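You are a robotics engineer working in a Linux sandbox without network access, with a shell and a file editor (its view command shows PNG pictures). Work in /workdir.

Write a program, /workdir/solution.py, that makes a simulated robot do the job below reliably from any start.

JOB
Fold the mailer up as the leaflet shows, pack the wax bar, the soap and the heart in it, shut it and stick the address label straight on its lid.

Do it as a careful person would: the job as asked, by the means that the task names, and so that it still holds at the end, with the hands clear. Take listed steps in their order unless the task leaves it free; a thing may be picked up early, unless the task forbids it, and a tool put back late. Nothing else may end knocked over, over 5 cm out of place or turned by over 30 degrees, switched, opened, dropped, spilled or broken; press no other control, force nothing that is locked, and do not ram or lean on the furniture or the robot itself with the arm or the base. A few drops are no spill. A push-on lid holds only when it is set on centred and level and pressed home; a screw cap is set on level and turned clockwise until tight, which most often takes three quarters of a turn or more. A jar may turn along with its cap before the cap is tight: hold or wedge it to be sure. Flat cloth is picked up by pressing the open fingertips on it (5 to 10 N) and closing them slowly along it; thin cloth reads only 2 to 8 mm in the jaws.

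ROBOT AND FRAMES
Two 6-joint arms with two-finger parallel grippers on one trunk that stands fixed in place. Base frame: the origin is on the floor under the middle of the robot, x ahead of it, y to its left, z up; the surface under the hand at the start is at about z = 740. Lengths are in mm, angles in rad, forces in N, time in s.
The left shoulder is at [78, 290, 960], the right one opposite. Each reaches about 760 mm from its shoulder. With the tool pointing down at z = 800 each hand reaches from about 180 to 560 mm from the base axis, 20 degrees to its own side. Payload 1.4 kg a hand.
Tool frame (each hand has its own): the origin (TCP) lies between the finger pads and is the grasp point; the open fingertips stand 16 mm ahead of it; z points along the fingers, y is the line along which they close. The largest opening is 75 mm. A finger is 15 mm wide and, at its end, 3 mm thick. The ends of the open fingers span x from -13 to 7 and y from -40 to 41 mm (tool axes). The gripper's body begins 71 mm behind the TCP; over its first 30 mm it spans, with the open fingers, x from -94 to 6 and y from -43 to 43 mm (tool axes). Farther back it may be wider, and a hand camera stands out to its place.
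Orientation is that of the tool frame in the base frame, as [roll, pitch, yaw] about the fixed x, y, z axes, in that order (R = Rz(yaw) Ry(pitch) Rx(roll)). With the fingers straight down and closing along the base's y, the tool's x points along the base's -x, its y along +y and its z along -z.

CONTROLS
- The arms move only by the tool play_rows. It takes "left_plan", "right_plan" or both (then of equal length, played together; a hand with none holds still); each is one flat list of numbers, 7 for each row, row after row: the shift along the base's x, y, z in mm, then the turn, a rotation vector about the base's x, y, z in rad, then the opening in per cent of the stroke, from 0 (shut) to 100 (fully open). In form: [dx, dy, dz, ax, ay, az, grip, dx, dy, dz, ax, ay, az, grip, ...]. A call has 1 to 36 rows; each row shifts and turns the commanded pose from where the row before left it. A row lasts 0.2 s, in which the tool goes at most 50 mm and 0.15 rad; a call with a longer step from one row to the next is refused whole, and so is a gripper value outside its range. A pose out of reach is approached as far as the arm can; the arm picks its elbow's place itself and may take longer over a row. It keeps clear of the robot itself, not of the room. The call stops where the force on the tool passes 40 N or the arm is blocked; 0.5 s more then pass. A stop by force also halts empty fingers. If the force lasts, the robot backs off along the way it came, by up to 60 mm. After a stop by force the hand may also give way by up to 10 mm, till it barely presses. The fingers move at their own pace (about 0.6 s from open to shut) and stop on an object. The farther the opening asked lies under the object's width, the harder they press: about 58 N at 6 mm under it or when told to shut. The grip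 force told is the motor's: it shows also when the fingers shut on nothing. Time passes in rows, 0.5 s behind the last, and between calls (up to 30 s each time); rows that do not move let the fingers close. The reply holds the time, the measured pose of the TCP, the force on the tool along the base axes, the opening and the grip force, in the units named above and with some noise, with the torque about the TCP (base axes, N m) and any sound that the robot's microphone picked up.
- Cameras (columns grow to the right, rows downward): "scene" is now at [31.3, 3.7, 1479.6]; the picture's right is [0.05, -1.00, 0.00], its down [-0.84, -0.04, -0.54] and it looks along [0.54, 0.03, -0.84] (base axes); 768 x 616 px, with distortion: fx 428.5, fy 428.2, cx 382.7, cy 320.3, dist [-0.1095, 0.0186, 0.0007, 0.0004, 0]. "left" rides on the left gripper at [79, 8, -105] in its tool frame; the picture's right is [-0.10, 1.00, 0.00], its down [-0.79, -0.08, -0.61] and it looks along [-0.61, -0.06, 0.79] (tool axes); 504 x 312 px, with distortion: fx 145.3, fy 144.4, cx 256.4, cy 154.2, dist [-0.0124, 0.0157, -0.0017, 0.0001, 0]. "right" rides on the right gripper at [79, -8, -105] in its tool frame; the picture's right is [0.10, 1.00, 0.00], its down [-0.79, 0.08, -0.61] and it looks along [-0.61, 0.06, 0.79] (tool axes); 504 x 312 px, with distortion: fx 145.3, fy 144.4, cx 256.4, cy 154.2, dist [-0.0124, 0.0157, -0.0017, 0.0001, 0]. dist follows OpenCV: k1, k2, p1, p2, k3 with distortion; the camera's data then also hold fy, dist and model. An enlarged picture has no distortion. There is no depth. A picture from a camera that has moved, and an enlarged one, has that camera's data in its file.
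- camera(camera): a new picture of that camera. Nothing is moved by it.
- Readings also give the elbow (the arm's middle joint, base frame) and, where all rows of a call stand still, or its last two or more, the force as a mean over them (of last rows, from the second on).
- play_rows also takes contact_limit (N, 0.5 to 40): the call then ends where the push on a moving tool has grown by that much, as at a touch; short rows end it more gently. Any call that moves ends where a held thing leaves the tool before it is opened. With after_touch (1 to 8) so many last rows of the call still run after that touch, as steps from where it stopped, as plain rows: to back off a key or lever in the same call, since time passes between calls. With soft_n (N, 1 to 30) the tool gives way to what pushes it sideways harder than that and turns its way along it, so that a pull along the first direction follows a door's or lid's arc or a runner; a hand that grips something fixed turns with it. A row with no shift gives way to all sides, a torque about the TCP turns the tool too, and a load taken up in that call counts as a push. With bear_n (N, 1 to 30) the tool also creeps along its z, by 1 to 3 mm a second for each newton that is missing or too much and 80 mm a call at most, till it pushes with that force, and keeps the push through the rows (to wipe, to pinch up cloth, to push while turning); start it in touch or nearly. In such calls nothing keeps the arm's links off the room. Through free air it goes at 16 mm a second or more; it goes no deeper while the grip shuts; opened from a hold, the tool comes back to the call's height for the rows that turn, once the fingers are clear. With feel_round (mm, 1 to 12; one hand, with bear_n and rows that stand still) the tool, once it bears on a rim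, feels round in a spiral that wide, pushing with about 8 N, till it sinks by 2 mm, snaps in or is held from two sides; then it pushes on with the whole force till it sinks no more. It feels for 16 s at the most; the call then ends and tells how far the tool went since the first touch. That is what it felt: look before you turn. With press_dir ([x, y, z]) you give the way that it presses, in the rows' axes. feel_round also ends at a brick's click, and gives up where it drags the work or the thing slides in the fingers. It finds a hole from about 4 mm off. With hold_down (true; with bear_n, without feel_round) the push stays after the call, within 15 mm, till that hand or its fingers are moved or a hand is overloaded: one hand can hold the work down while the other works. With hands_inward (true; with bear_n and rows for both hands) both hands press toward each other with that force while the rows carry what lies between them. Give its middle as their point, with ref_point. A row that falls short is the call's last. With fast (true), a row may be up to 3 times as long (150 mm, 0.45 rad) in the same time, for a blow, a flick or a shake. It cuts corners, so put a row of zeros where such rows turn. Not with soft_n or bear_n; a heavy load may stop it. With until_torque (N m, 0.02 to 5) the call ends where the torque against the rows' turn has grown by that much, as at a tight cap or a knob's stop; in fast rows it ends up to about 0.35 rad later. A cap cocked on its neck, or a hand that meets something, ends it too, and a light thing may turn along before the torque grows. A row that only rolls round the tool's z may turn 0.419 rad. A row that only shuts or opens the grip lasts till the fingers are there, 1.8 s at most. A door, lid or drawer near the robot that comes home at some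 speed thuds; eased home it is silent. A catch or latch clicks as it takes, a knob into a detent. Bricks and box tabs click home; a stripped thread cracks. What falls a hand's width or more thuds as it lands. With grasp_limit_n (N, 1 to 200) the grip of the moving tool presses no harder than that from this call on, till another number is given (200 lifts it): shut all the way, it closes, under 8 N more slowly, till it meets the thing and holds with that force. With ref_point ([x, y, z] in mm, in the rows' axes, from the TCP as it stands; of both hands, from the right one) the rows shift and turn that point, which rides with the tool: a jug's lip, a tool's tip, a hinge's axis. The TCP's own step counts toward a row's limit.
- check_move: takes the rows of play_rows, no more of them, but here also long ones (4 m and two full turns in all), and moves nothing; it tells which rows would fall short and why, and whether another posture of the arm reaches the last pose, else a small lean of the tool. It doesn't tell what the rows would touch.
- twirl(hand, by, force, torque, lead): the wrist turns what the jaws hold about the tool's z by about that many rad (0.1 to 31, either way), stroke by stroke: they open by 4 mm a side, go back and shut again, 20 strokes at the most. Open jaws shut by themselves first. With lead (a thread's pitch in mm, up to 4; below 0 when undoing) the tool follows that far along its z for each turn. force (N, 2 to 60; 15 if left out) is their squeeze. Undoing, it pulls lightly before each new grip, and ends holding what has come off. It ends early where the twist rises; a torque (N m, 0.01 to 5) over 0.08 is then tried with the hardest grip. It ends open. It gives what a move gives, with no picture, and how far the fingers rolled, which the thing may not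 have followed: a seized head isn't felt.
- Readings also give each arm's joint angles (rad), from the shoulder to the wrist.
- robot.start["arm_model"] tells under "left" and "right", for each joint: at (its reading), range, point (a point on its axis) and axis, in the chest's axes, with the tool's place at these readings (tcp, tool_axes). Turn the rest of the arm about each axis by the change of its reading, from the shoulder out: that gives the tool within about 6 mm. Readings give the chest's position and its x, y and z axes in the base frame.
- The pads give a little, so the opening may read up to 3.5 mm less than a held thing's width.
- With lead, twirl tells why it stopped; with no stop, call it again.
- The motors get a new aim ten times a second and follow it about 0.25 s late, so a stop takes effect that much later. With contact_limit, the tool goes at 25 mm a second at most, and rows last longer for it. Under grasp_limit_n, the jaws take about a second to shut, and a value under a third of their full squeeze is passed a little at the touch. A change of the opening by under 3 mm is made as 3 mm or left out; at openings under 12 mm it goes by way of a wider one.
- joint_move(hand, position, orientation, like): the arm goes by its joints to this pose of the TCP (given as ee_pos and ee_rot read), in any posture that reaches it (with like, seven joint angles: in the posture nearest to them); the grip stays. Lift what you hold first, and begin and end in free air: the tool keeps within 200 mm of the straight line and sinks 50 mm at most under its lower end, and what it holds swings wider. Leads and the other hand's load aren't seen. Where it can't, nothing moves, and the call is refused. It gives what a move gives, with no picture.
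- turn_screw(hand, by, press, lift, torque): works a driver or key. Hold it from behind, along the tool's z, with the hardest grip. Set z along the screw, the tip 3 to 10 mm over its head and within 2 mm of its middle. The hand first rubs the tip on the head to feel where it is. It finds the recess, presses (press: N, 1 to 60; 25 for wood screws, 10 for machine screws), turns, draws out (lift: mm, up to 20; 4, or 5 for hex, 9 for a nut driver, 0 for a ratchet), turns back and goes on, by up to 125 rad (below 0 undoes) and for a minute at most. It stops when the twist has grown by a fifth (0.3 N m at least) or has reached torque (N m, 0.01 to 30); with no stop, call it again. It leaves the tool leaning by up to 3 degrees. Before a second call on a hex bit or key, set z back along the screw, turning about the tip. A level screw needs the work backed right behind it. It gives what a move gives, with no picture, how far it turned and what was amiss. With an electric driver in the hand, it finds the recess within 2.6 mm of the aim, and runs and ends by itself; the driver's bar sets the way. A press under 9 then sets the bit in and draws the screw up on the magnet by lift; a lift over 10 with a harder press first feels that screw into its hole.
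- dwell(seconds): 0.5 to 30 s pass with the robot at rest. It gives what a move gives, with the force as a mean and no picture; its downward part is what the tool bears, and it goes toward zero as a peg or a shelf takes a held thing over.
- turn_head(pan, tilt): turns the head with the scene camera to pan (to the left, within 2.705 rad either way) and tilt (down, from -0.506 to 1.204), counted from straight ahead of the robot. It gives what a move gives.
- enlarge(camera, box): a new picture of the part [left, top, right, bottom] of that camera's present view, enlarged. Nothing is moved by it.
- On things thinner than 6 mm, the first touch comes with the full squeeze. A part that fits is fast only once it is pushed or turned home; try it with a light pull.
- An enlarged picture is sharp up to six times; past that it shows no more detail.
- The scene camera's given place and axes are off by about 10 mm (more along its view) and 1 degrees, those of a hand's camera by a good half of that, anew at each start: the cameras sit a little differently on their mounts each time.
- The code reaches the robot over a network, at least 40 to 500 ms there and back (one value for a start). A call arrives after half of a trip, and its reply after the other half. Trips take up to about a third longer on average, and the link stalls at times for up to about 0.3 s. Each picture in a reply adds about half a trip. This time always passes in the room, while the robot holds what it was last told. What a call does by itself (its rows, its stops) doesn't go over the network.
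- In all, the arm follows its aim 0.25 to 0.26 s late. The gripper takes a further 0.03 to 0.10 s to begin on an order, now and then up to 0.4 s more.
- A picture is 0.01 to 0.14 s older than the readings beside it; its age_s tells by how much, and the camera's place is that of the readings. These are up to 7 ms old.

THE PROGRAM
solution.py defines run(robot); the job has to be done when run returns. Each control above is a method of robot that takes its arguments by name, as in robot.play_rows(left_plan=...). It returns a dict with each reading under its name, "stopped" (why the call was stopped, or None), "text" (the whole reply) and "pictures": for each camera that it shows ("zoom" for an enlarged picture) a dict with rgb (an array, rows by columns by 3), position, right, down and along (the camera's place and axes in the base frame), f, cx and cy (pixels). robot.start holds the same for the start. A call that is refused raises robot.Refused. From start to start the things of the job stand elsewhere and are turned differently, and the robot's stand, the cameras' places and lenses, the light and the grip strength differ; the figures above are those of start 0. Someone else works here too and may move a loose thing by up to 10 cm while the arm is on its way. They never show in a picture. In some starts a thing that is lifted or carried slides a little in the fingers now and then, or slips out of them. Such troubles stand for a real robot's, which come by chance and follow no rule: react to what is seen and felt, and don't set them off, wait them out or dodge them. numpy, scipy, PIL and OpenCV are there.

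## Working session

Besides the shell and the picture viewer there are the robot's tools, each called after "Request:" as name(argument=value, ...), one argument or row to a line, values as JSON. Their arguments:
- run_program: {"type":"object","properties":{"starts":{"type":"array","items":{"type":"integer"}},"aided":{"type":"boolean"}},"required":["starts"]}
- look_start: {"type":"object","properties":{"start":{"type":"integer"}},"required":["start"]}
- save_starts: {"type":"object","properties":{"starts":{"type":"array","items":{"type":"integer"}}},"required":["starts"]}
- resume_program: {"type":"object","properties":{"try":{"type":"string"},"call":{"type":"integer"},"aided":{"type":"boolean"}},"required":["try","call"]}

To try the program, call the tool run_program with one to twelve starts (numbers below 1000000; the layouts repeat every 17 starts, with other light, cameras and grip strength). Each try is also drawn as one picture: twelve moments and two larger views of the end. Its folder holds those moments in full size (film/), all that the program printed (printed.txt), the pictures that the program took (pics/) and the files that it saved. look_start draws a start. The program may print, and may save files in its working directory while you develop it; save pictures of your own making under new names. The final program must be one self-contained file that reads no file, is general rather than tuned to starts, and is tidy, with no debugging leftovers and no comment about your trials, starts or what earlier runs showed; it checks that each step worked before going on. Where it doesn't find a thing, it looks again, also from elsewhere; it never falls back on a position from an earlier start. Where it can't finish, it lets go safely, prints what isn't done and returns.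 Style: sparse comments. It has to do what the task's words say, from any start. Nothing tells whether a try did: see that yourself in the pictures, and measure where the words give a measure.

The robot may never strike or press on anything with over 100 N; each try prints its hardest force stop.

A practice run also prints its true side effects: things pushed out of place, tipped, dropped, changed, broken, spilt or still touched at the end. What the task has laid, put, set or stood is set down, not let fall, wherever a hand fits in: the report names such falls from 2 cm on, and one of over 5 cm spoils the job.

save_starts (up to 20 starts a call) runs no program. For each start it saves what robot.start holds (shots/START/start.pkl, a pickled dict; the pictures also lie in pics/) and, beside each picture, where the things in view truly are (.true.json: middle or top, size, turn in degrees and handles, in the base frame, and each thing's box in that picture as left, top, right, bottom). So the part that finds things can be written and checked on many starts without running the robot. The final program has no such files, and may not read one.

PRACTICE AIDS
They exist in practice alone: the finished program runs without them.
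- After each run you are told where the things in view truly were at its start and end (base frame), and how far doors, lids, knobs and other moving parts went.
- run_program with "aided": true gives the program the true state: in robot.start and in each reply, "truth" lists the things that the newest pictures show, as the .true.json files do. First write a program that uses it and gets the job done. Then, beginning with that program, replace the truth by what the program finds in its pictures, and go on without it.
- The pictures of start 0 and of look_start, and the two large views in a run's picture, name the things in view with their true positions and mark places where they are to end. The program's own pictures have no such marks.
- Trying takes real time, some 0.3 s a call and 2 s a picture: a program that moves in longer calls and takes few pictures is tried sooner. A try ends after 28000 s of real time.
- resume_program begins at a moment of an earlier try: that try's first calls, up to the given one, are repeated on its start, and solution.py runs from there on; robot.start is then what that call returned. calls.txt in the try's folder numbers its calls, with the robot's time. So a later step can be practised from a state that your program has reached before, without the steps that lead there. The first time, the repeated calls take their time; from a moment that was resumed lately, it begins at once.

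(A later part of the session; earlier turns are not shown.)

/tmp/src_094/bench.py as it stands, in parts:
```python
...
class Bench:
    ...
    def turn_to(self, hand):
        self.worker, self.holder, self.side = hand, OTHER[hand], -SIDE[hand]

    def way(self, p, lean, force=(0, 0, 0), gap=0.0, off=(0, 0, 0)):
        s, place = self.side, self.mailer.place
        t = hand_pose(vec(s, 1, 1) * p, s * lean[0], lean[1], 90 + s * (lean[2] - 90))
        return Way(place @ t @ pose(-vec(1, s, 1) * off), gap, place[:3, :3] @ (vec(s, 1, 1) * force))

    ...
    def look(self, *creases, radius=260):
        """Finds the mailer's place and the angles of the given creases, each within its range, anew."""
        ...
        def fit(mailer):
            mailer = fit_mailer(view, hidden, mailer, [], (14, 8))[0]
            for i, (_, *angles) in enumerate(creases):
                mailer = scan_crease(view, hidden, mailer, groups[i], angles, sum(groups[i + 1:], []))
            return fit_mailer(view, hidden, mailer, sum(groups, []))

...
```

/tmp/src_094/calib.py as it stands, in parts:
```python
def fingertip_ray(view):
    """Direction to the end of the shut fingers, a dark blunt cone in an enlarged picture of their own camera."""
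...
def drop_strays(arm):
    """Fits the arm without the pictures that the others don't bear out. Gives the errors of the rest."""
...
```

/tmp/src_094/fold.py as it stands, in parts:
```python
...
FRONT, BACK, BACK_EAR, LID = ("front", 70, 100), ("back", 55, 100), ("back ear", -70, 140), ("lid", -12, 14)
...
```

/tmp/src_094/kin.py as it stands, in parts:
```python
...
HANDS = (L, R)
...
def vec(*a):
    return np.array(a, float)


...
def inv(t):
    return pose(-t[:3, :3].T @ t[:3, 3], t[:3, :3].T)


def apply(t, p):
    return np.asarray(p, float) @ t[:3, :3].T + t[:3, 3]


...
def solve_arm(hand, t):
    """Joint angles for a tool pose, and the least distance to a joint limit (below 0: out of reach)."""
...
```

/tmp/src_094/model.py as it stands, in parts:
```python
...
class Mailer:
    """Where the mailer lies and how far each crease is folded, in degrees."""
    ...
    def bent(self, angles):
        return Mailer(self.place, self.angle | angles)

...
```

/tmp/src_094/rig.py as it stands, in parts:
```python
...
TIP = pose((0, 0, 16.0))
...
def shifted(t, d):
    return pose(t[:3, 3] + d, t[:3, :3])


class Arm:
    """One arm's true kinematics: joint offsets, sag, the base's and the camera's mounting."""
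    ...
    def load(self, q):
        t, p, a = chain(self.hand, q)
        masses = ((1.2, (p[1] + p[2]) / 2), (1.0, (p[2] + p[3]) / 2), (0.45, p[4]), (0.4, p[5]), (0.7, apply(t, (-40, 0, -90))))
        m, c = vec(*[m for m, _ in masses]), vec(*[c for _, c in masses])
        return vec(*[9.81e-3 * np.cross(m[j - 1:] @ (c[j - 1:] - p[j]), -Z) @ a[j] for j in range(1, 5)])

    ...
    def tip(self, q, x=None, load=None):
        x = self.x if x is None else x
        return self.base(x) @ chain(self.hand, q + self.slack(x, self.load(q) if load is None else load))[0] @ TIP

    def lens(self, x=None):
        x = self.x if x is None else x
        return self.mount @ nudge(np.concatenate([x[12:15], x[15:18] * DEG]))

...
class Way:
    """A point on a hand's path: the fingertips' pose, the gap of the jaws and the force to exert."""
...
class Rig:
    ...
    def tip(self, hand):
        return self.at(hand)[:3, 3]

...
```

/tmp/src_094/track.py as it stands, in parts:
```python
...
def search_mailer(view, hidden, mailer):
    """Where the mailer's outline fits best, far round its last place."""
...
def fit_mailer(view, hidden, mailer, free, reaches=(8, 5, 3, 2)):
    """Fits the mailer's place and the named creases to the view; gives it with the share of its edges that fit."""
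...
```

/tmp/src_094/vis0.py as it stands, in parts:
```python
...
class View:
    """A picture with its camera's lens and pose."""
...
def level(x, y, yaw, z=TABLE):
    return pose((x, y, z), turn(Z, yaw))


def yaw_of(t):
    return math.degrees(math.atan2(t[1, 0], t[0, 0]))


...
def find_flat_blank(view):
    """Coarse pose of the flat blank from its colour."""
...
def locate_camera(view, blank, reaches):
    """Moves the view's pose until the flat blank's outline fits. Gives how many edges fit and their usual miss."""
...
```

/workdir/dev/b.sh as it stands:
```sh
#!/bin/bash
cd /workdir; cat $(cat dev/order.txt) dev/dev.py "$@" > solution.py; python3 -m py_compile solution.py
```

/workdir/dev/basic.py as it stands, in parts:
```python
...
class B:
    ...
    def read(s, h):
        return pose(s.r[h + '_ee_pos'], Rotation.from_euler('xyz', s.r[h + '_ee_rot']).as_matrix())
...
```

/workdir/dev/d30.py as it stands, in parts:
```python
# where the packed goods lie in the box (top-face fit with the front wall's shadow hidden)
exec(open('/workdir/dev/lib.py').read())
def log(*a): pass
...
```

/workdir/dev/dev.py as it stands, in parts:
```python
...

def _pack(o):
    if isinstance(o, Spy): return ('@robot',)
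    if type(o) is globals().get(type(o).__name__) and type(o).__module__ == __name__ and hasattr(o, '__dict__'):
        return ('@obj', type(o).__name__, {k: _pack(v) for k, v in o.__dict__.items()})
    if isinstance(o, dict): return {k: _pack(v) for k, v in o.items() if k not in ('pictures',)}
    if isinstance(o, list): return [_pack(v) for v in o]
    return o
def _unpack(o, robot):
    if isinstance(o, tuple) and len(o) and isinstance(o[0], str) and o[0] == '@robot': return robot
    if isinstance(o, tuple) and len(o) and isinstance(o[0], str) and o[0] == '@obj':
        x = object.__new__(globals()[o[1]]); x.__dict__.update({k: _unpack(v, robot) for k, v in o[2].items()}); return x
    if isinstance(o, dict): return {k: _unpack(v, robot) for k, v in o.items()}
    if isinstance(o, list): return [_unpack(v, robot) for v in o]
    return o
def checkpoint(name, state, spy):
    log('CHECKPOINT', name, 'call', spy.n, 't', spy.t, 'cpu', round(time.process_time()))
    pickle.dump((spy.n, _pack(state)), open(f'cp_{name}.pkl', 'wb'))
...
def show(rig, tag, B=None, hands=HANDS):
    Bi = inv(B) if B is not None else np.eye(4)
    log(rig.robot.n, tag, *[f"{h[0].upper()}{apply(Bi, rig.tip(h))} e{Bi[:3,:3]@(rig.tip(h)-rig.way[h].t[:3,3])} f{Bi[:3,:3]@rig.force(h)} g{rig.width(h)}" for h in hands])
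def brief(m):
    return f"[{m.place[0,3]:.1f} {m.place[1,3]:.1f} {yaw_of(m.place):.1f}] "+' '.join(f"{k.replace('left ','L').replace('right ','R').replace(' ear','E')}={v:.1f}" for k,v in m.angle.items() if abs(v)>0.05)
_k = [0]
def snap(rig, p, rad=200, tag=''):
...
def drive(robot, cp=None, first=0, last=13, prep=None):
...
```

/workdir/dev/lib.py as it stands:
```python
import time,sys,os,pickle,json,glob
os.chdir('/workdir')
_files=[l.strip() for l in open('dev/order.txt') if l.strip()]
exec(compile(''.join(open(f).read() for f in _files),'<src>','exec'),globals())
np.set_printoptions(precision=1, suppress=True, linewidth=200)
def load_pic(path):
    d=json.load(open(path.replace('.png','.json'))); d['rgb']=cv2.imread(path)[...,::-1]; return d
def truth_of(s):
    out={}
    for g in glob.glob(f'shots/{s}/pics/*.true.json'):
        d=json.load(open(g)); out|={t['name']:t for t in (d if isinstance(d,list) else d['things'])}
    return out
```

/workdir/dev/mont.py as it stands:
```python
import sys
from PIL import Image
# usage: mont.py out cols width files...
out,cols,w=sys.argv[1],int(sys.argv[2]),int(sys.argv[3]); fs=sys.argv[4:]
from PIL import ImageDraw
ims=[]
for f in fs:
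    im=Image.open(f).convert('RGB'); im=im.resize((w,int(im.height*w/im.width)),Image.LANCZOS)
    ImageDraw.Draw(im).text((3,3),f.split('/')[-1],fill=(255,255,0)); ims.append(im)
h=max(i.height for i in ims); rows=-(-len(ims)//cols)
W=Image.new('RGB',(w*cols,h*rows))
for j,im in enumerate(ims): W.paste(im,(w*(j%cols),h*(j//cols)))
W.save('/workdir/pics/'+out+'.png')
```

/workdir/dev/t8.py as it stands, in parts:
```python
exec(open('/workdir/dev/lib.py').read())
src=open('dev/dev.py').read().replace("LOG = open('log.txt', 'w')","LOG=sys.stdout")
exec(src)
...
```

View /workdir/pics/a.png

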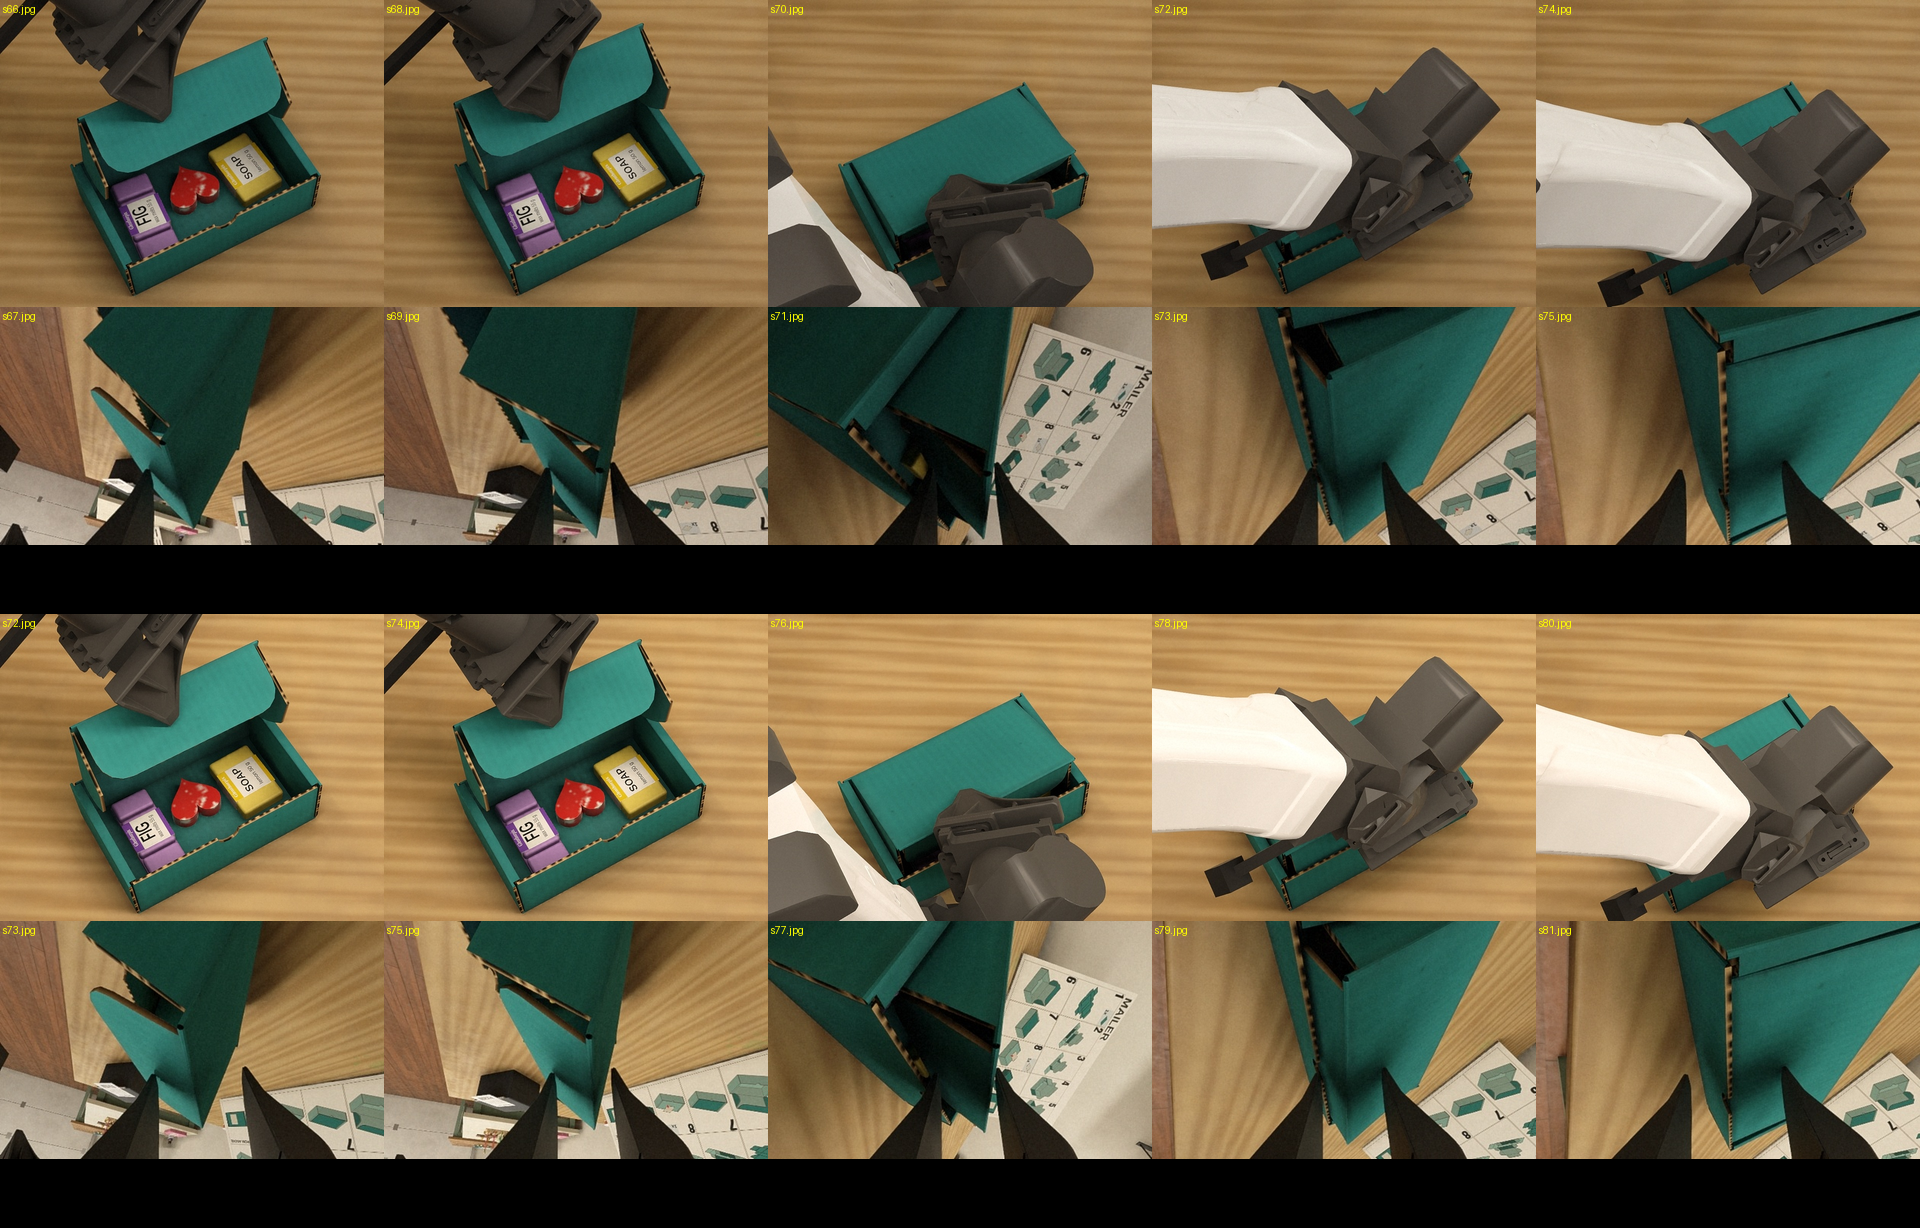

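```bash
cd /workdir && ls runs/095_start134/pics/*.png | head -32 | xargs -n1 basename | tr '\n' ' '; cat > /tmp/c134.py <<'E'
exec(open('dev/lib.py').read())
def log(*a): pass
src=open('dev/dev.py').read(); exec(src[src.index('def _pack'):src.index('def checkpoint')].replace('isinstance(o, Spy)','o is None and False'))
n,st=pickle.load(open('runs/096_start134/cp_10.pkl','rb')); (b,)=_unpack(st,None)
def recal(run):
    fs=sorted(glob.glob(f'runs/{run}/pics/*.png')); fs=[f for f in fs if not os.path.basename(f).startswith('000')]
    sc=[f for f in fs if 'scene' in f]; zs=[f for f in fs if 'zoom' in f]
    blank=find_flat_blank(View(load_pic(sc[1]))); view=View(load_pic(zs[0])); locate_camera(view,blank,(30,20,12,8,5,3,3)); fix=inv(view.given)@view.pose
    arms={}
    for h in HANDS:
        arm=Arm(h); arm.mount=b.rig.arm[h].mount
        for f in [f for f in fs if f.endswith(h+'.png')][:9]:
            if int(os.path.basename(f)[:3])>55: continue
            v=View(load_pic(f)); q=solve_arm(h,v.given@inv(arm.mount)@inv(TIP))[0]; v.pose=arm.tip(q)@arm.lens()
            if not arm.shots: v.pose=blank@inv(find_flat_blank(v))@v.pose
            fitting,miss=locate_camera(v,blank,(25,18,12,8,5,3,2)[2*(len(arm.shots)>2):])
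            print(h,os.path.basename(f),fitting,round(miss,2))
            if fitting<70 or miss>0.22: continue
            arm.shots.append((q,arm.load(q),v.pose))
            if arm.tip_ray is None: arm.tip_ray=fingertip_ray(View(load_pic(fs[fs.index(f)+1])))
            arm.fit()
        print(drop_strays(arm),arm.tip_ray*1000); arms[h]=arm
    shift=-np.append(np.mean([a.x[6:8] for a in arms.values()],0),0)
    for a in arms.values(): a.x[6:9]+=shift; print(a.x)
    g=View(load_pic(sc[2])).given; fix=inv(g)@shifted(g@fix,shift)
    return arms,fix
out={}
for run in ('096_start134','095_start134'): out[run]=recal(run)
print(b.rig.arm[L].x,b.rig.arm[L].tip_ray*1000)
pickle.dump(({h:a.x for h,a in out['095_start134'][0].items()},out['095_start134'][1]),open('/tmp/cal134.pkl','wb'))
E
python3 /tmp/c134.py
```

```text
000_left.png 000_right.png 000_scene.png 004_scene.png 005_scene.png 006_zoom.png 009_left.png 010_zoom.png 012_left.png 015_left.png 017_left.png 020_left.png 022_left.png 025_left.png 027_left.png 031_right.png 032_zoom.png 035_right.png 038_right.png 040_right.png 043_right.png 045_right.png 048_right.png 050_right.png 053_right.png 056_scene.png 057_zoom.png 058_zoom.png 060_zoom.png 074_zoom.png 076_zoom.png 090_zoom.png left 009_left.png 190 0.07
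left 012_left.png 209 0.08
left 015_left.png 202 0.09
left 017_left.png 203 0.1
left 020_left.png 192 0.07
left 022_left.png 205 0.09
left 025_left.png 136 0.1
left 027_left.png 195 0.1
[1.4 0.8 1.3 0.8 2.4 1.  0.9 0.9] [  6.7 -76.2]
right 031_right.png 199 0.06
right 035_right.png 201 0.09
right 038_right.png 206 0.12
right 040_right.png 192 0.09
right 043_right.png 141 0.09
right 045_right.png 189 0.08
right 048_right.png 202 0.09
right 050_right.png 130 0.07
right 053_right.png 186 0.06
[0.7 1.2 1.  0.6 1.3 1.2 0.9 1.  0.8] [   4.4 -100.5]
[ -1.4  -0.8  -0.3  -4.6  -1.7  -2.9 -34.7  -0.6   0.3   0.4  -0.6   1.4  -2.2  -5.4   4.4  -0.    0.4  -0.5   0.1   0.    0.4   0.8]
[  1.5   0.2   0.1   5.3   1.4   0.8  34.7   0.6  -6.    0.7  -1.2   1.5  -1.7  -3.2 -10.7  -0.9   0.5  -0.    0.1  -0.    0.5   0.8]
left 009_left.png 191 0.08
left 012_left.png 209 0.08
left 015_left.png 203 0.11
left 017_left.png 202 0.1
left 020_left.png 193 0.08
left 022_left.png 202 0.09
left 025_left.png 137 0.07
left 027_left.png 193 0.08
[1.  0.8 1.2 0.9 2.3 1.  0.9 0.9] [  6.7 -76.2]
right 031_right.png 197 0.06
right 035_right.png 203 0.08
right 038_right.png 210 0.11
right 040_right.png 193 0.09
right 043_right.png 145 0.09
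right 045_right.png 190 0.07
right 048_right.png 202 0.09
right 050_right.png 131 0.07
right 053_right.png 184 0.06
[0.6 1.  0.8 0.6 1.4 1.3 0.9 0.7 0.9] [   4.4 -100.5]
[ -1.4  -0.9  -0.2  -4.6  -1.7  -2.8 -34.4  -0.6  -0.5   0.4  -0.6   1.4  -2.1  -5.3   4.2  -0.    0.4  -0.5   0.1   0.    0.5   0.8]
[  1.5   0.2  -0.1   5.2   1.4   0.7  34.4   0.6  -5.2   0.7  -1.1   1.5  -1.4  -3.3 -10.4  -0.9   0.4   0.1   0.1   0.    0.5   0.7]
[ -1.3  -0.4  -0.1  -4.6  -1.7  -3.  -33.8  -0.5   0.3   0.3  -0.7   1.3  -2.2  -5.7   3.9  -0.    0.4  -0.6   0.1  -0.    0.4   0.7] [  6.7 -76.2]
```

```bash
cd /workdir && cat > dev/e96.py <<'E'
_snap,_hsnap=snap,hsnap
def snap(rig,p,rad=200,tag=''): pass
def hsnap(rig,h,box=None): pass
def Q(b,tag,p=None,hands=None): show(b.rig,tag,b.mailer.place,hands or [b.worker])
def V(b,tag,pic=True):
    _snap(b.rig,apply(b.mailer.place,(0,0,90)),170,tag); _hsnap(b.rig,b.worker,[130,40,380,195]); Q(b,tag)
def LS(b,place,tag,hand=True): show(b.rig,tag,place,[R])
def prep(b):
    xs,fix=pickle.load(open('/tmp/cal134.pkl','rb'))
    b.rig.reply=b.rig.robot.start
    b.look(LID,('wing',70,110)); b.turn_to(R); b.look(LID,('wing',70,110))
TRIES=2
def run(robot): drive(robot,'096_start134/cp_10.pkl',11,11,prep)
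E
sed -i "/cal134/d" dev/e96.py; dev/b.sh dev/e96.py
```

```text
(no output)
```

Request:
resume_program(
  try="095_start134",
  call=496,
  aided=true,
)

```text
start 134: the program ran to its end; ended at 1231 s after 27 calls; force stops 0; side effects: none; picture: runs/097_start134/film.png
truly, at the start (base frame, mm): mailer middle [478.0, -89.0, 741.0], turned -35.0 degrees; wax bar middle [375.0, 274.0, 748.0], turned 34.0 degrees; mailer inside top [481.0, -86.0, 743.0], turned -35.0 degrees; soap middle [558.0, 378.0, 748.0], turned 45.0 degrees; heart middle [648.0, 253.0, 748.0], turned 164.0 degrees; address label middle [412.0, -371.0, 815.0], turned -126.0 degrees; mailer left front ear middle [328.0, -92.0, 741.0], turned to -0.0 degrees (shut 90.0, open 0.0); mailer left wall top middle [344.0, 6.0, 741.0], turned to -0.0 degrees (shut 90.0, open 0.0); mailer left inner wall middle [316.0, 26.0, 741.0], turned to 0.0 degrees (shut 90.0, open 0.0); mailer left outer wall middle [372.0, -14.0, 741.0], turned to 0.0 degrees (shut 90.0, open 0.0); mailer front wall middle [426.0, -163.0, 741.0], turned to 0.0 degrees (shut 90.0, open 0.0); mailer left back ear middle [431.0, 54.0, 741.0], turned to 0.0 degrees (shut 90.0, open 0.0); mailer left lid wing middle [492.0, 122.0, 741.0], turned to 0.0 degrees (shut 90.0, open 0.0); mailer back wall middle [531.0, -15.0, 741.0], turned to -0.0 degrees (shut 90.0, open 0.0); mailer right front ear middle [526.0, -232.0, 741.0], turned to -0.0 degrees (shut 90.0, open 0.0); mailer right outer wall middle [584.0, -164.0, 741.0], turned to 0.0 degrees (shut 90.0, open 0.0)
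truly, at the end (base frame, mm): mailer middle [423.0, 33.0, 741.0], turned -62.0 degrees; wax bar middle [404.0, 77.0, 751.0], turned 28.0 degrees; mailer inside top [426.0, 34.0, 743.0], turned -62.0 degrees; soap middle [451.0, -18.0, 751.0], turned 30.0 degrees; heart middle [436.0, 38.0, 751.0], turned 115.0 degrees; address label middle [412.0, -371.0, 815.0], turned -126.0 degrees; label feeder middle [446.0, -394.0, 777.0], turned -126.0 degrees; mailer left wall top middle [378.0, 117.0, 804.0], turned to 90.7 degrees (shut 90.0, open 0.0); mailer left outer wall middle [377.0, 120.0, 773.0], turned to 89.6 degrees (shut 90.0, open 0.0); mailer left back ear middle [407.0, 132.0, 771.0], turned to 89.5 degrees (shut 90.0, open 0.0); mailer left inner wall middle [380.0, 113.0, 773.0], turned to 88.6 degrees (shut 90.0, open 0.0); mailer left lid wing middle [382.0, 110.0, 779.0], turned to 89.1 degrees (shut 90.0, open 0.0); mailer left front ear middle [349.0, 101.0, 772.0], turned to 89.5 degrees (shut 90.0, open 0.0)
truly, parts that move: mailer left front ear turns from 90 (shut) to 0 (open) degrees: -0 at the start, -2.3 to 164.6 on the way, 89.5 at the end; mailer left wall top turns from 90 (shut) to 0 (open) degrees: -0 at the start, -0 to 98.3 on the way, 90.7 at the end; mailer left inner wall turns from 90 (shut) to 0 (open) degrees: 0 at the start, 0 to 104.8 on the way, 88.6 at the end; mailer left outer wall turns from 90 (shut) to 0 (open) degrees: 0 at the start, 0 to 90.6 on the way, 89.6 at the end; mailer front wall turns from 90 (shut) to 0 (open) degrees: 0 at the start, 0 to 135.6 on the way, 89.3 at the end; mailer left back ear turns from 90 (shut) to 0 (open) degrees: 0 at the start, -47.8 to 159 on the way, 89.5 at the end; mailer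 left lid wing turns from 90 (shut) to 0 (open) degrees: 0 at the start, 0 to 150.8 on the way, 89.1 at the end; mailer back wall turns from 90 (shut) to 0 (open) degrees: -0 at the start, -0 to 152 on the way, 91.1 at the end
```

```bash
cd /workdir; cp /tmp/solution_095.py solution.py; grep -v 'search\|^go\|====\|CHECK' runs/097_start134/log.txt | sed -E 's/ [LR](frontE|backE|outer|top|inner)=[0-9.]+//g' | cut -c1-170; P=runs/097_start134; python3 dev/mont.py a 5 384 $(grep -o ' snap [0-9]*' $P/log.txt | awk -v p=$P '{printf "%s/s%02d.jpg ",p,$2}') $(grep -o 'hsnap [0-9]*' $P/log.txt | awk -v p=$P '{printf "%s/s%02d.jpg ",p,$2}')
```

```text
look 0.68 [417.5 47.8 -60.3] front=88.7 back=89.5 lid=-0.6 tuck=48.0 Lwing=87.8 Rwing=90.4 Llid wing=88 tuck flap=48 @=(418, 34, 741, -63, 0)
look 0.69 [417.4 47.8 -60.2] front=88.7 back=89.5 lid=-0.6 tuck=48.0 Lwing=87.8 Rwing=88.8 
  LOWROOM 500 left 0.06 [  4.  41.  49.  85.  66. -25.]
  LOWROOM 500 left 0.03 [ 17.  52.  32.  86.  57. -34.]
look 0.68 [417.4 47.8 -60.2] front=88.7 back=89.5 lid=-0.6 tuck=48.0 Lwing=87.8 Rwing=88.8 Rlid wing=87 back=89
503   snap 3 pushed tuck flap=106 lid=20 back=91
504   hsnap 4 @=(419, 34, 741, -63, 0)
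504 pushed L[-18.6  24.  156.1] e[ -8.6 -17.8  -4.2] f[ 0.9  2.7 -4.2] g58.0
506   snap 5 wedged tuck flap=123 lid=14 front=90 @=(422, 34, 741, -63, 0)
507   hsnap 6 
507 wedged L[-18.5  25.5 152.2] e[ -8.5 -11.7  -2.8] f[ 1.7  2.1 -4.3] g38.1
509   snap 7 led tuck flap=125 lid=69 @=(424, 33, 741, -63, 0)
510   hsnap 8 
510 led L[-15.3 -29.1  80.3] e[-5.3  2.9 -2.8] f[ 1.  0. -2.] g38.1
512   snap 9 swung tuck flap=101 lid=75 Rlid wing=89 @=(424, 33, 741, -62, 0)
513   hsnap 10 
513 swung L[-13.2 -36.7  80.5] e[-4.9  0.1 -5.5] f[ 0.7 -1.  -1.2] g42.2
515   snap 11 down tuck flap=88 lid=91 @=(423, 33, 741, -62, 0)
516   hsnap 12 
516 down L[-14.3 -47.4  53.2] e[-6.8  4.2 -0.5] f[ 1.5  0.1 -4.8] g61.7
517 f L[-14.6 -46.   53.2] e[-7.1  5.6 -0.4] f[ 1.1 -0.5 -8.5] g62.0
518 f L[-14.7 -44.1  54.4] e[-7.3  7.4  0.8] f[  0.9  -1.  -14.7] g62.3
520 off L[-22.8 -49.5 129.4] e[-1.4  3.1 -1.6] f[ 0.3 -0.4  0.9] g61.7
look 0.41 [421.5 46.7 -59.6] front=88.7 back=89.5 lid=90.5 tuck=89.0 Lwing=87.8 Rwing=88.8 
lid 86.16
```

View /workdir/pics/a.png

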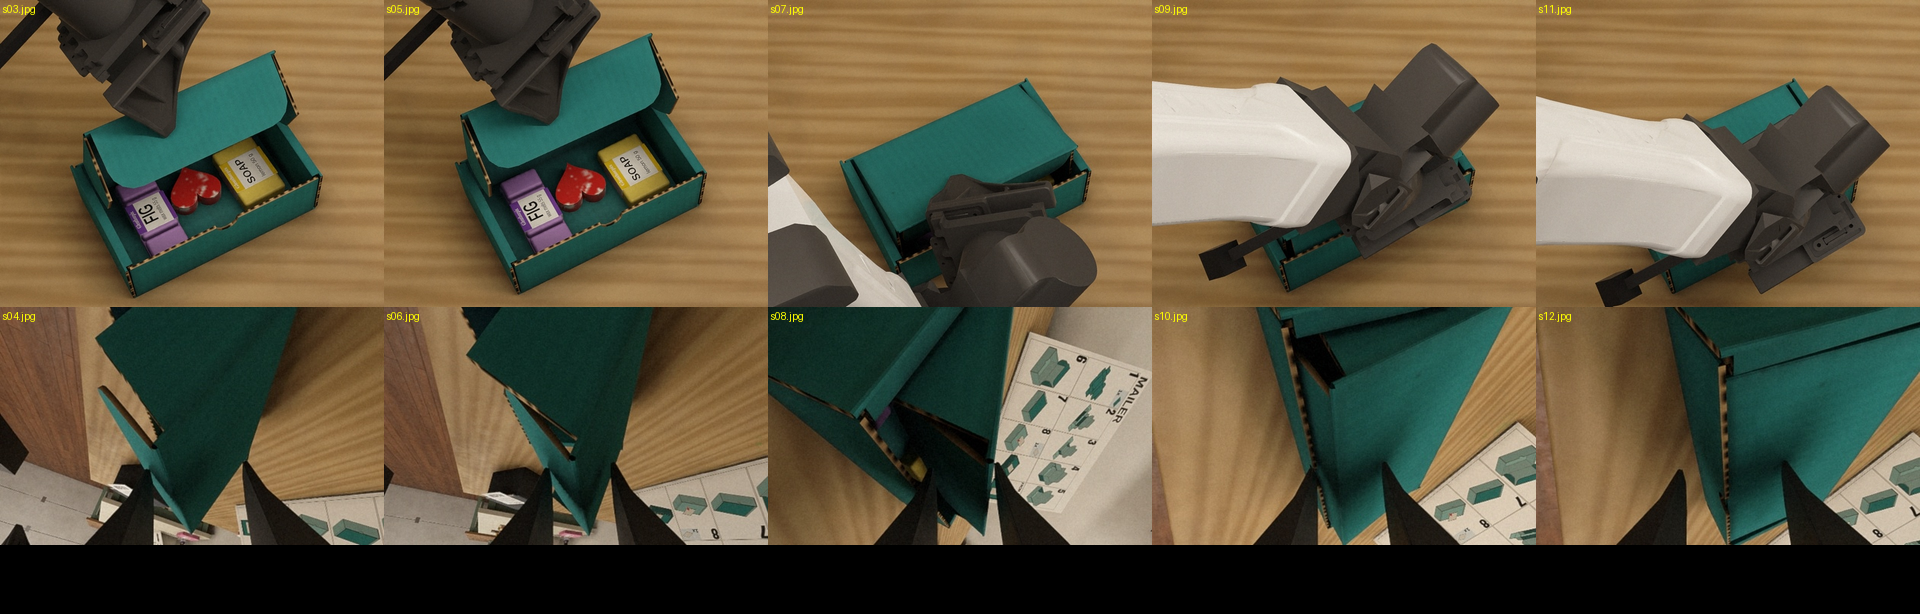

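```bash
cd /workdir && cat > dev/e97.py <<'E'
_snap,_hsnap=snap,hsnap
def snap(rig,p,rad=200,tag=''): pass
def hsnap(rig,h,box=None): pass
def Q(b,tag,p=None,hands=None): show(b.rig,tag,b.mailer.place,hands or [b.worker])
def V(b,tag,pic=True):
    if PICS: _snap(b.rig,apply(b.mailer.place,(0,0,90)),170,tag); _hsnap(b.rig,b.worker,[130,40,380,195])
    Q(b,tag)
def LS(b,place,tag,hand=True): show(b.rig,tag,place,[R])
def prep(b):
    b.rig.reply=b.rig.robot.start
    b.mailer=Mailer(level(417.4,47.8,-60.2),b.mailer.angle|{'lid':LID0})
    b.rig.arm[L].x[6:9]+=b.mailer.place[:3,:3]@vec(*ERR)*-1
    b.rig.way[L]=Way(b.rig.arm[L].tip(b.rig.aim[L]),0)
def run(robot): drive(robot,'096_start134/cp_10.pkl',11,11,prep)
E
cat > /tmp/o.py <<'E'
PICS=False; LID0=-0.6; ERR=(0,0,0); TRIES=1
E
dev/b.sh dev/e97.py /tmp/o.py
cat > /tmp/l134.py <<'E'
exec(open('dev/lib.py').read())
def log(*a): pass
def keep(*a): pass
src=open('dev/dev.py').read(); exec(src[src.index('def _pack'):src.index('def checkpoint')].replace('isinstance(o, Spy)','o is None and False')); exec(src[src.index('def brief'):src.index('_k = [0]')])
n,st=pickle.load(open('runs/096_start134/cp_10.pkl','rb')); (b,)=_unpack(st,None)
xs,fix=pickle.load(open('/tmp/cal134.pkl','rb'))
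m=Mailer(level(417.4,47.8,-60.2),b.mailer.angle)
for n,ang in ((487,{}),(551,{}),(554,{}),(567,{'lid':45,'tuck':62}),(568,{'lid':45,'tuck':62}),(585,{'lid':45,'tuck':62}),(601,{'lid':45,'tuck':62})):
    v=View(load_pic(f'runs/095_start134/pics/{n}_zoom.png')); v.pose=v.given@fix; hid=np.zeros((v.h,v.w),np.float32)
    m=m.bent(ang); m=search_mailer(v,hid,m) if ang else m
    m,s=fit_mailer(v,hid,m,['lid','tuck'] if ang else ['lid'],(14,8,5,3,2)); print(n,round(s,2),m.place[:2,3],round(yaw_of(m.place),1),round(m.angle['lid'],1),round(m.angle['tuck'],1))
E
python3 /tmp/l134.py
```

```text
487 0.86 [417.8  47.6] -60.3 -0.8 48
551 0.67 [418.5  48.1] -60.3 -0.7 48
554 0.67 [418.4  48.1] -60.3 -0.7 48
567 0.51 [459.2  60.8] -66.2 50.5 56.6
568 0.5 [459.3  60.9] -66.1 50.6 56.4
585 0.52 [507.2  78.8] -75.4 54.1 61.7
601 0.59 [555.1  88.9] -83.7 45.5 60.6
```

Request:
resume_program(
  try="095_start134",
  call=496,
  aided=true,
)

```text
start 134: the program ran to its end; ended at 1220 s after 15 calls; force stops 0; side effects: none; picture: runs/098_start134/film.png
truly, at the start (base frame, mm): mailer middle [478.0, -89.0, 741.0], turned -35.0 degrees; wax bar middle [375.0, 274.0, 748.0], turned 34.0 degrees; mailer inside top [481.0, -86.0, 743.0], turned -35.0 degrees; soap middle [558.0, 378.0, 748.0], turned 45.0 degrees; heart middle [648.0, 253.0, 748.0], turned 164.0 degrees; address label middle [412.0, -371.0, 815.0], turned -126.0 degrees; mailer left front ear middle [328.0, -92.0, 741.0], turned to -0.0 degrees (shut 90.0, open 0.0); mailer left wall top middle [344.0, 6.0, 741.0], turned to -0.0 degrees (shut 90.0, open 0.0); mailer left inner wall middle [316.0, 26.0, 741.0], turned to 0.0 degrees (shut 90.0, open 0.0); mailer left outer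 wall middle [372.0, -14.0, 741.0], turned to 0.0 degrees (shut 90.0, open 0.0); mailer front wall middle [426.0, -163.0, 741.0], turned to 0.0 degrees (shut 90.0, open 0.0); mailer left back ear middle [431.0, 54.0, 741.0], turned to 0.0 degrees (shut 90.0, open 0.0); mailer left lid wing middle [492.0, 122.0, 741.0], turned to 0.0 degrees (shut 90.0, open 0.0); mailer back wall middle [531.0, -15.0, 741.0], turned to -0.0 degrees (shut 90.0, open 0.0); mailer right front ear middle [526.0, -232.0, 741.0], turned to -0.0 degrees (shut 90.0, open 0.0); mailer right outer wall middle [584.0, -164.0, 741.0], turned to 0.0 degrees (shut 90.0, open 0.0)
truly, at the end (base frame, mm): mailer middle [433.0, 35.0, 741.0], turned -61.0 degrees; wax bar middle [412.0, 79.0, 751.0], turned 29.0 degrees; mailer inside top [436.0, 37.0, 743.0], turned -61.0 degrees; soap middle [460.0, -16.0, 751.0], turned 30.0 degrees; heart middle [445.0, 41.0, 751.0], turned 116.0 degrees; address label middle [412.0, -371.0, 815.0], turned -126.0 degrees; label feeder middle [446.0, -394.0, 777.0], turned -126.0 degrees; mailer left wall top middle [387.0, 118.0, 804.0], turned to 90.7 degrees (shut 90.0, open 0.0); mailer left outer wall middle [385.0, 121.0, 773.0], turned to 89.6 degrees (shut 90.0, open 0.0); mailer left inner wall middle [389.0, 115.0, 773.0], turned to 88.6 degrees (shut 90.0, open 0.0); mailer left lid wing middle [391.0, 112.0, 779.0], turned to 89.1 degrees (shut 90.0, open 0.0); mailer left front ear middle [358.0, 102.0, 772.0], turned to 89.5 degrees (shut 90.0, open 0.0)
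truly, parts that move: mailer left front ear turns from 90 (shut) to 0 (open) degrees: -0 at the start, -0 to 89.5 on the way, 89.5 at the end; mailer left wall top turns from 90 (shut) to 0 (open) degrees: -0 at the start, -0 to 90.8 on the way, 90.7 at the end; mailer left inner wall turns from 90 (shut) to 0 (open) degrees: 0 at the start, 0 to 88.6 on the way, 88.6 at the end; mailer left outer wall turns from 90 (shut) to 0 (open) degrees: 0 at the start, 0 to 89.6 on the way, 89.6 at the end; mailer front wall turns from 90 (shut) to 0 (open) degrees: 0 at the start, 0 to 89.8 on the way, 89.3 at the end; mailer left back ear turns from 90 (shut) to 0 (open) degrees: 0 at the start, 0 to 0 on the way, 0 at the end; mailer left lid wing turns from 90 (shut) to 0 (open) degrees: 0 at the start, 0 to 89.1 on the way, 89.1 at the end; mailer back wall turns from 90 (shut) to 0 (open) degrees: -0 at the start, -0 to 91.2 on the way, 91.1 at the end
```

```bash
cd /workdir; cat > dev/l.sh <<'E'
#!/bin/bash
cd /workdir; d=$(ls -d runs/* | tail -1); echo $d; grep -v 'search\|^go\|====\|CHECK\|LOWROOM\|hsnap [0-9]* *$' $d/log.txt | sed -E 's/ [LR](frontE|backE|outer|top|inner)=[0-9.]+//g; s/  +/ /g' | cut -c1-170
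E
chmod +x dev/l.sh; dev/l.sh
```

```text
runs/098_start134
look 0.64 [417.5 48.0 -60.3] front=88.7 back=89.5 lid=-0.6 tuck=48.0 Lwing=88.5 Rwing=90.4 tuck flap=48 Llid wing=88 Rlid wing=87 back=89 @=(418, 34, 741, -63, 0)
500 pushed L[-16.8 23.1 156.8] e[ -6.8 -18.7 -3.5] f[ 0.4 3. -4.2] g58.0
501 wedged L[-18.3 24. 153.7] e[ -8.3 -13.2 -1.3] f[ 1.7 2.3 -4.8] g38.1
502 led L[-12.5 -28.3 83.7] e[-2.5 3.6 0.7] f[ 1.2 0.3 -1.8] g38.1
503 swung L[ -9.7 -36. 82.3] e[-1.4 0.8 -3.7] f[ 0.2 -1.1 -1.1] g41.2
504 down L[-12.9 -48.5 52.5] e[-5.4 3.1 -1.1] f[ 1.4 0.1 -4.6] g62.0
505 f L[-12.9 -47.6 53.1] e[-5.4 4. -0.5] f[ 1.2 -0.1 -8.7] g62.3
506 f L[-13.5 -45.8 54.1] e[-6.1 5.8 0.5] f[ 1. -0.5 -14.8] g62.3
508 off L[-21.8 -52.3 128.4] e[-1.6 1.9 -2.6] f[ 0.5 -0.1 0.9] g62.0
look 0.42 [431.3 48.8 -59.0] front=88.7 back=89.5 lid=90.5 tuck=89.0 Lwing=88.5 Rwing=90.4 @=(433, 35, 741, -61, 0)
lid 86.16
```

```bash
cd /workdir && echo "PICS=True; LID0=-0.6; ERR=(0,-3,3); TRIES=1" > /tmp/o.py; dev/b.sh dev/e97.py /tmp/o.py; cat > dev/v.sh <<'E'
#!/bin/bash
cd /workdir; P=$(ls -d runs/* | tail -1); n=$(grep -c ' snap [0-9]' $P/log.txt); python3 dev/mont.py a $n $((1900/n>420?420:1900/n)) $(grep -o ' snap [0-9]*' $P/log.txt | awk -v p=$P '{printf "%s/s%02d.jpg ",p,$2}') $(grep -o 'hsnap [0-9]*' $P/log.txt | awk -v p=$P '{printf "%s/s%02d.jpg ",p,$2}')
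E
chmod +x dev/v.sh
```

```text
(no output)
```

Request:
resume_program(
  try="095_start134",
  call=496,
  aided=true,
)

```text
start 134: the program ran to its end; ended at 1225 s after 25 calls; force stops 0; side effects: none; picture: runs/099_start134/film.png
truly, at the start (base frame, mm): mailer middle [478.0, -89.0, 741.0], turned -35.0 degrees; wax bar middle [375.0, 274.0, 748.0], turned 34.0 degrees; mailer inside top [481.0, -86.0, 743.0], turned -35.0 degrees; soap middle [558.0, 378.0, 748.0], turned 45.0 degrees; heart middle [648.0, 253.0, 748.0], turned 164.0 degrees; address label middle [412.0, -371.0, 815.0], turned -126.0 degrees; mailer left front ear middle [328.0, -92.0, 741.0], turned to -0.0 degrees (shut 90.0, open 0.0); mailer left wall top middle [344.0, 6.0, 741.0], turned to -0.0 degrees (shut 90.0, open 0.0); mailer left inner wall middle [316.0, 26.0, 741.0], turned to 0.0 degrees (shut 90.0, open 0.0); mailer left outer wall middle [372.0, -14.0, 741.0], turned to 0.0 degrees (shut 90.0, open 0.0); mailer front wall middle [426.0, -163.0, 741.0], turned to 0.0 degrees (shut 90.0, open 0.0); mailer left back ear middle [431.0, 54.0, 741.0], turned to 0.0 degrees (shut 90.0, open 0.0); mailer left lid wing middle [492.0, 122.0, 741.0], turned to 0.0 degrees (shut 90.0, open 0.0); mailer back wall middle [531.0, -15.0, 741.0], turned to -0.0 degrees (shut 90.0, open 0.0); mailer right front ear middle [526.0, -232.0, 741.0], turned to -0.0 degrees (shut 90.0, open 0.0); mailer right outer wall middle [584.0, -164.0, 741.0], turned to 0.0 degrees (shut 90.0, open 0.0)
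truly, at the end (base frame, mm): mailer middle [427.0, 33.0, 741.0], turned -61.0 degrees; wax bar middle [407.0, 77.0, 751.0], turned 29.0 degrees; mailer inside top [430.0, 35.0, 743.0], turned -61.0 degrees; soap middle [455.0, -18.0, 751.0], turned 30.0 degrees; heart middle [439.0, 38.0, 751.0], turned 116.0 degrees; address label middle [412.0, -371.0, 815.0], turned -126.0 degrees; label feeder middle [446.0, -394.0, 777.0], turned -126.0 degrees; mailer left wall top middle [381.0, 116.0, 804.0], turned to 90.7 degrees (shut 90.0, open 0.0); mailer left outer wall middle [379.0, 119.0, 773.0], turned to 89.6 degrees (shut 90.0, open 0.0); mailer left inner wall middle [383.0, 113.0, 773.0], turned to 88.6 degrees (shut 90.0, open 0.0); mailer left lid wing middle [385.0, 110.0, 779.0], turned to 89.1 degrees (shut 90.0, open 0.0); mailer left front ear middle [352.0, 100.0, 772.0], turned to 89.5 degrees (shut 90.0, open 0.0)
truly, parts that move: mailer left front ear turns from 90 (shut) to 0 (open) degrees: -0 at the start, -0 to 89.5 on the way, 89.5 at the end; mailer left wall top turns from 90 (shut) to 0 (open) degrees: -0 at the start, -0 to 90.8 on the way, 90.7 at the end; mailer left inner wall turns from 90 (shut) to 0 (open) degrees: 0 at the start, 0 to 88.6 on the way, 88.6 at the end; mailer left outer wall turns from 90 (shut) to 0 (open) degrees: 0 at the start, 0 to 89.6 on the way, 89.6 at the end; mailer front wall turns from 90 (shut) to 0 (open) degrees: 0 at the start, 0 to 89.9 on the way, 89.2 at the end; mailer left back ear turns from 90 (shut) to 0 (open) degrees: 0 at the start, 0 to 0 on the way, 0 at the end; mailer left lid wing turns from 90 (shut) to 0 (open) degrees: 0 at the start, 0 to 89.1 on the way, 89.1 at the end;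 mailer back wall turns from 90 (shut) to 0 (open) degrees: -0 at the start, -0 to 91.2 on the way, 91.2 at the end
```

```bash
cd /workdir && dev/l.sh; dev/v.sh; echo "PICS=True; LID0=-0.6; ERR=(0,4,0); TRIES=1" > /tmp/o.py; dev/b.sh dev/e97.py /tmp/o.py
```

```text
runs/099_start134
look 0.64 [417.5 48.0 -60.3] front=88.7 back=89.5 lid=-0.6 tuck=48.0 Lwing=88.5 Rwing=90.4 tuck flap=48 Llid wing=88 Rlid wing=87 back=89 @=(418, 34, 741, -63, 0)
501 snap 1 pushed tuck flap=103 lid=19 back=91 front=90 @=(419, 34, 741, -63, 0)
502 pushed L[-19.6 22.9 153.2] e[ -9.6 -18.9 -7.1] f[ 0.6 2.9 -3.3] g58.0
504 snap 3 wedged tuck flap=116 lid=16 @=(422, 34, 741, -62, 0)
505 wedged L[-21.1 24.9 151.7] e[-11.1 -12.3 -3.3] f[ 2.2 2.1 -4.6] g38.1
507 snap 5 led lid=70 Rlid wing=89 @=(429, 34, 741, -62, 0)
508 led L[-15. -28.7 79.6] e[-5. 3.2 -3.5] f[ 0.9 -0.2 -1.4] g38.1
510 snap 7 swung tuck flap=102 lid=73
511 swung L[-12.3 -35.5 81.8] e[-4. 1.3 -4.2] f[ 0.8 -0.9 -1.4] g41.2
513 snap 9 down tuck flap=88 lid=91 @=(427, 33, 741, -61, 0)
514 down L[-14.3 -47.6 49.8] e[-6.9 4. -3.8] f[ 0.9 -0.6 -3.1] g62.0
515 f L[-14.4 -46.4 50.3] e[-6.9 5.2 -3.4] f[ 0.7 -0.9 -7.1] g62.3
516 f L[-14.4 -44.8 51.3] e[-6.9 6.8 -2.3] f[ 0.6 -1.2 -13.4] g62.3
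518 off L[-22.7 -50.8 126.6] e[-1.6 2.4 -1.5] f[ 0.6 -0.1 0.5] g61.7
look 0.42 [425.4 46.7 -58.8] front=88.7 back=89.5 lid=90.5 tuck=89.0 Lwing=88.5 Rwing=90.4 
lid 89.3
```

Request:
resume_program(
  try="095_start134",
  call=496,
  aided=true,
)

```text
start 134: the program ran to its end; ended at 1225 s after 25 calls; force stops 0; side effects: none; picture: runs/100_start134/film.png
truly, at the start (base frame, mm): mailer middle [478.0, -89.0, 741.0], turned -35.0 degrees; wax bar middle [375.0, 274.0, 748.0], turned 34.0 degrees; mailer inside top [481.0, -86.0, 743.0], turned -35.0 degrees; soap middle [558.0, 378.0, 748.0], turned 45.0 degrees; heart middle [648.0, 253.0, 748.0], turned 164.0 degrees; address label middle [412.0, -371.0, 815.0], turned -126.0 degrees; mailer left front ear middle [328.0, -92.0, 741.0], turned to -0.0 degrees (shut 90.0, open 0.0); mailer left wall top middle [344.0, 6.0, 741.0], turned to -0.0 degrees (shut 90.0, open 0.0); mailer left inner wall middle [316.0, 26.0, 741.0], turned to 0.0 degrees (shut 90.0, open 0.0); mailer left outer wall middle [372.0, -14.0, 741.0], turned to 0.0 degrees (shut 90.0, open 0.0); mailer front wall middle [426.0, -163.0, 741.0], turned to 0.0 degrees (shut 90.0, open 0.0); mailer left back ear middle [431.0, 54.0, 741.0], turned to 0.0 degrees (shut 90.0, open 0.0); mailer left lid wing middle [492.0, 122.0, 741.0], turned to 0.0 degrees (shut 90.0, open 0.0); mailer back wall middle [531.0, -15.0, 741.0], turned to -0.0 degrees (shut 90.0, open 0.0); mailer right front ear middle [526.0, -232.0, 741.0], turned to -0.0 degrees (shut 90.0, open 0.0); mailer right outer wall middle [584.0, -164.0, 741.0], turned to 0.0 degrees (shut 90.0, open 0.0)
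truly, at the end (base frame, mm): mailer middle [471.0, 53.0, 741.0], turned -68.0 degrees; wax bar middle [453.0, 99.0, 751.0], turned 22.0 degrees; mailer inside top [474.0, 54.0, 743.0], turned -68.0 degrees; soap middle [491.0, -2.0, 751.0], turned 23.0 degrees; heart middle [482.0, 57.0, 751.0], turned 109.0 degrees; address label middle [412.0, -371.0, 815.0], turned -126.0 degrees; label feeder middle [446.0, -394.0, 777.0], turned -126.0 degrees; mailer left lid wing middle [436.0, 134.0, 822.0], turned to 88.1 degrees (shut 90.0, open 0.0); mailer left wall top middle [436.0, 141.0, 804.0], turned to 90.7 degrees (shut 90.0, open 0.0); mailer left outer wall middle [435.0, 145.0, 773.0], turned to 89.6 degrees (shut 90.0, open 0.0); mailer left front ear middle [405.0, 129.0, 772.0], turned to 89.5 degrees (shut 90.0, open 0.0); mailer left inner wall middle [437.0, 138.0, 773.0], turned to 88.6 degrees (shut 90.0, open 0.0)
truly, parts that move: mailer left front ear turns from 90 (shut) to 0 (open) degrees: -0 at the start, -0 to 89.5 on the way, 89.5 at the end; mailer left wall top turns from 90 (shut) to 0 (open) degrees: -0 at the start, -0 to 90.8 on the way, 90.7 at the end; mailer left inner wall turns from 90 (shut) to 0 (open) degrees: 0 at the start, 0 to 88.6 on the way, 88.6 at the end; mailer left outer wall turns from 90 (shut) to 0 (open) degrees: 0 at the start, 0 to 89.6 on the way, 89.6 at the end; mailer front wall turns from 90 (shut) to 0 (open) degrees: 0 at the start, 0 to 89.8 on the way, 89.8 at the end; mailer left back ear turns from 90 (shut) to 0 (open) degrees: 0 at the start, 0 to 0 on the way, 0 at the end; mailer left lid wing turns from 90 (shut) to 0 (open) degrees: 0 at the start, 0 to 88.9 on the way, 88.1 at the end; mailer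 back wall turns from 90 (shut) to 0 (open) degrees: -0 at the start, -0 to 91.2 on the way, 91.2 at the end
Trouble: the lid doesn't stay shut
```

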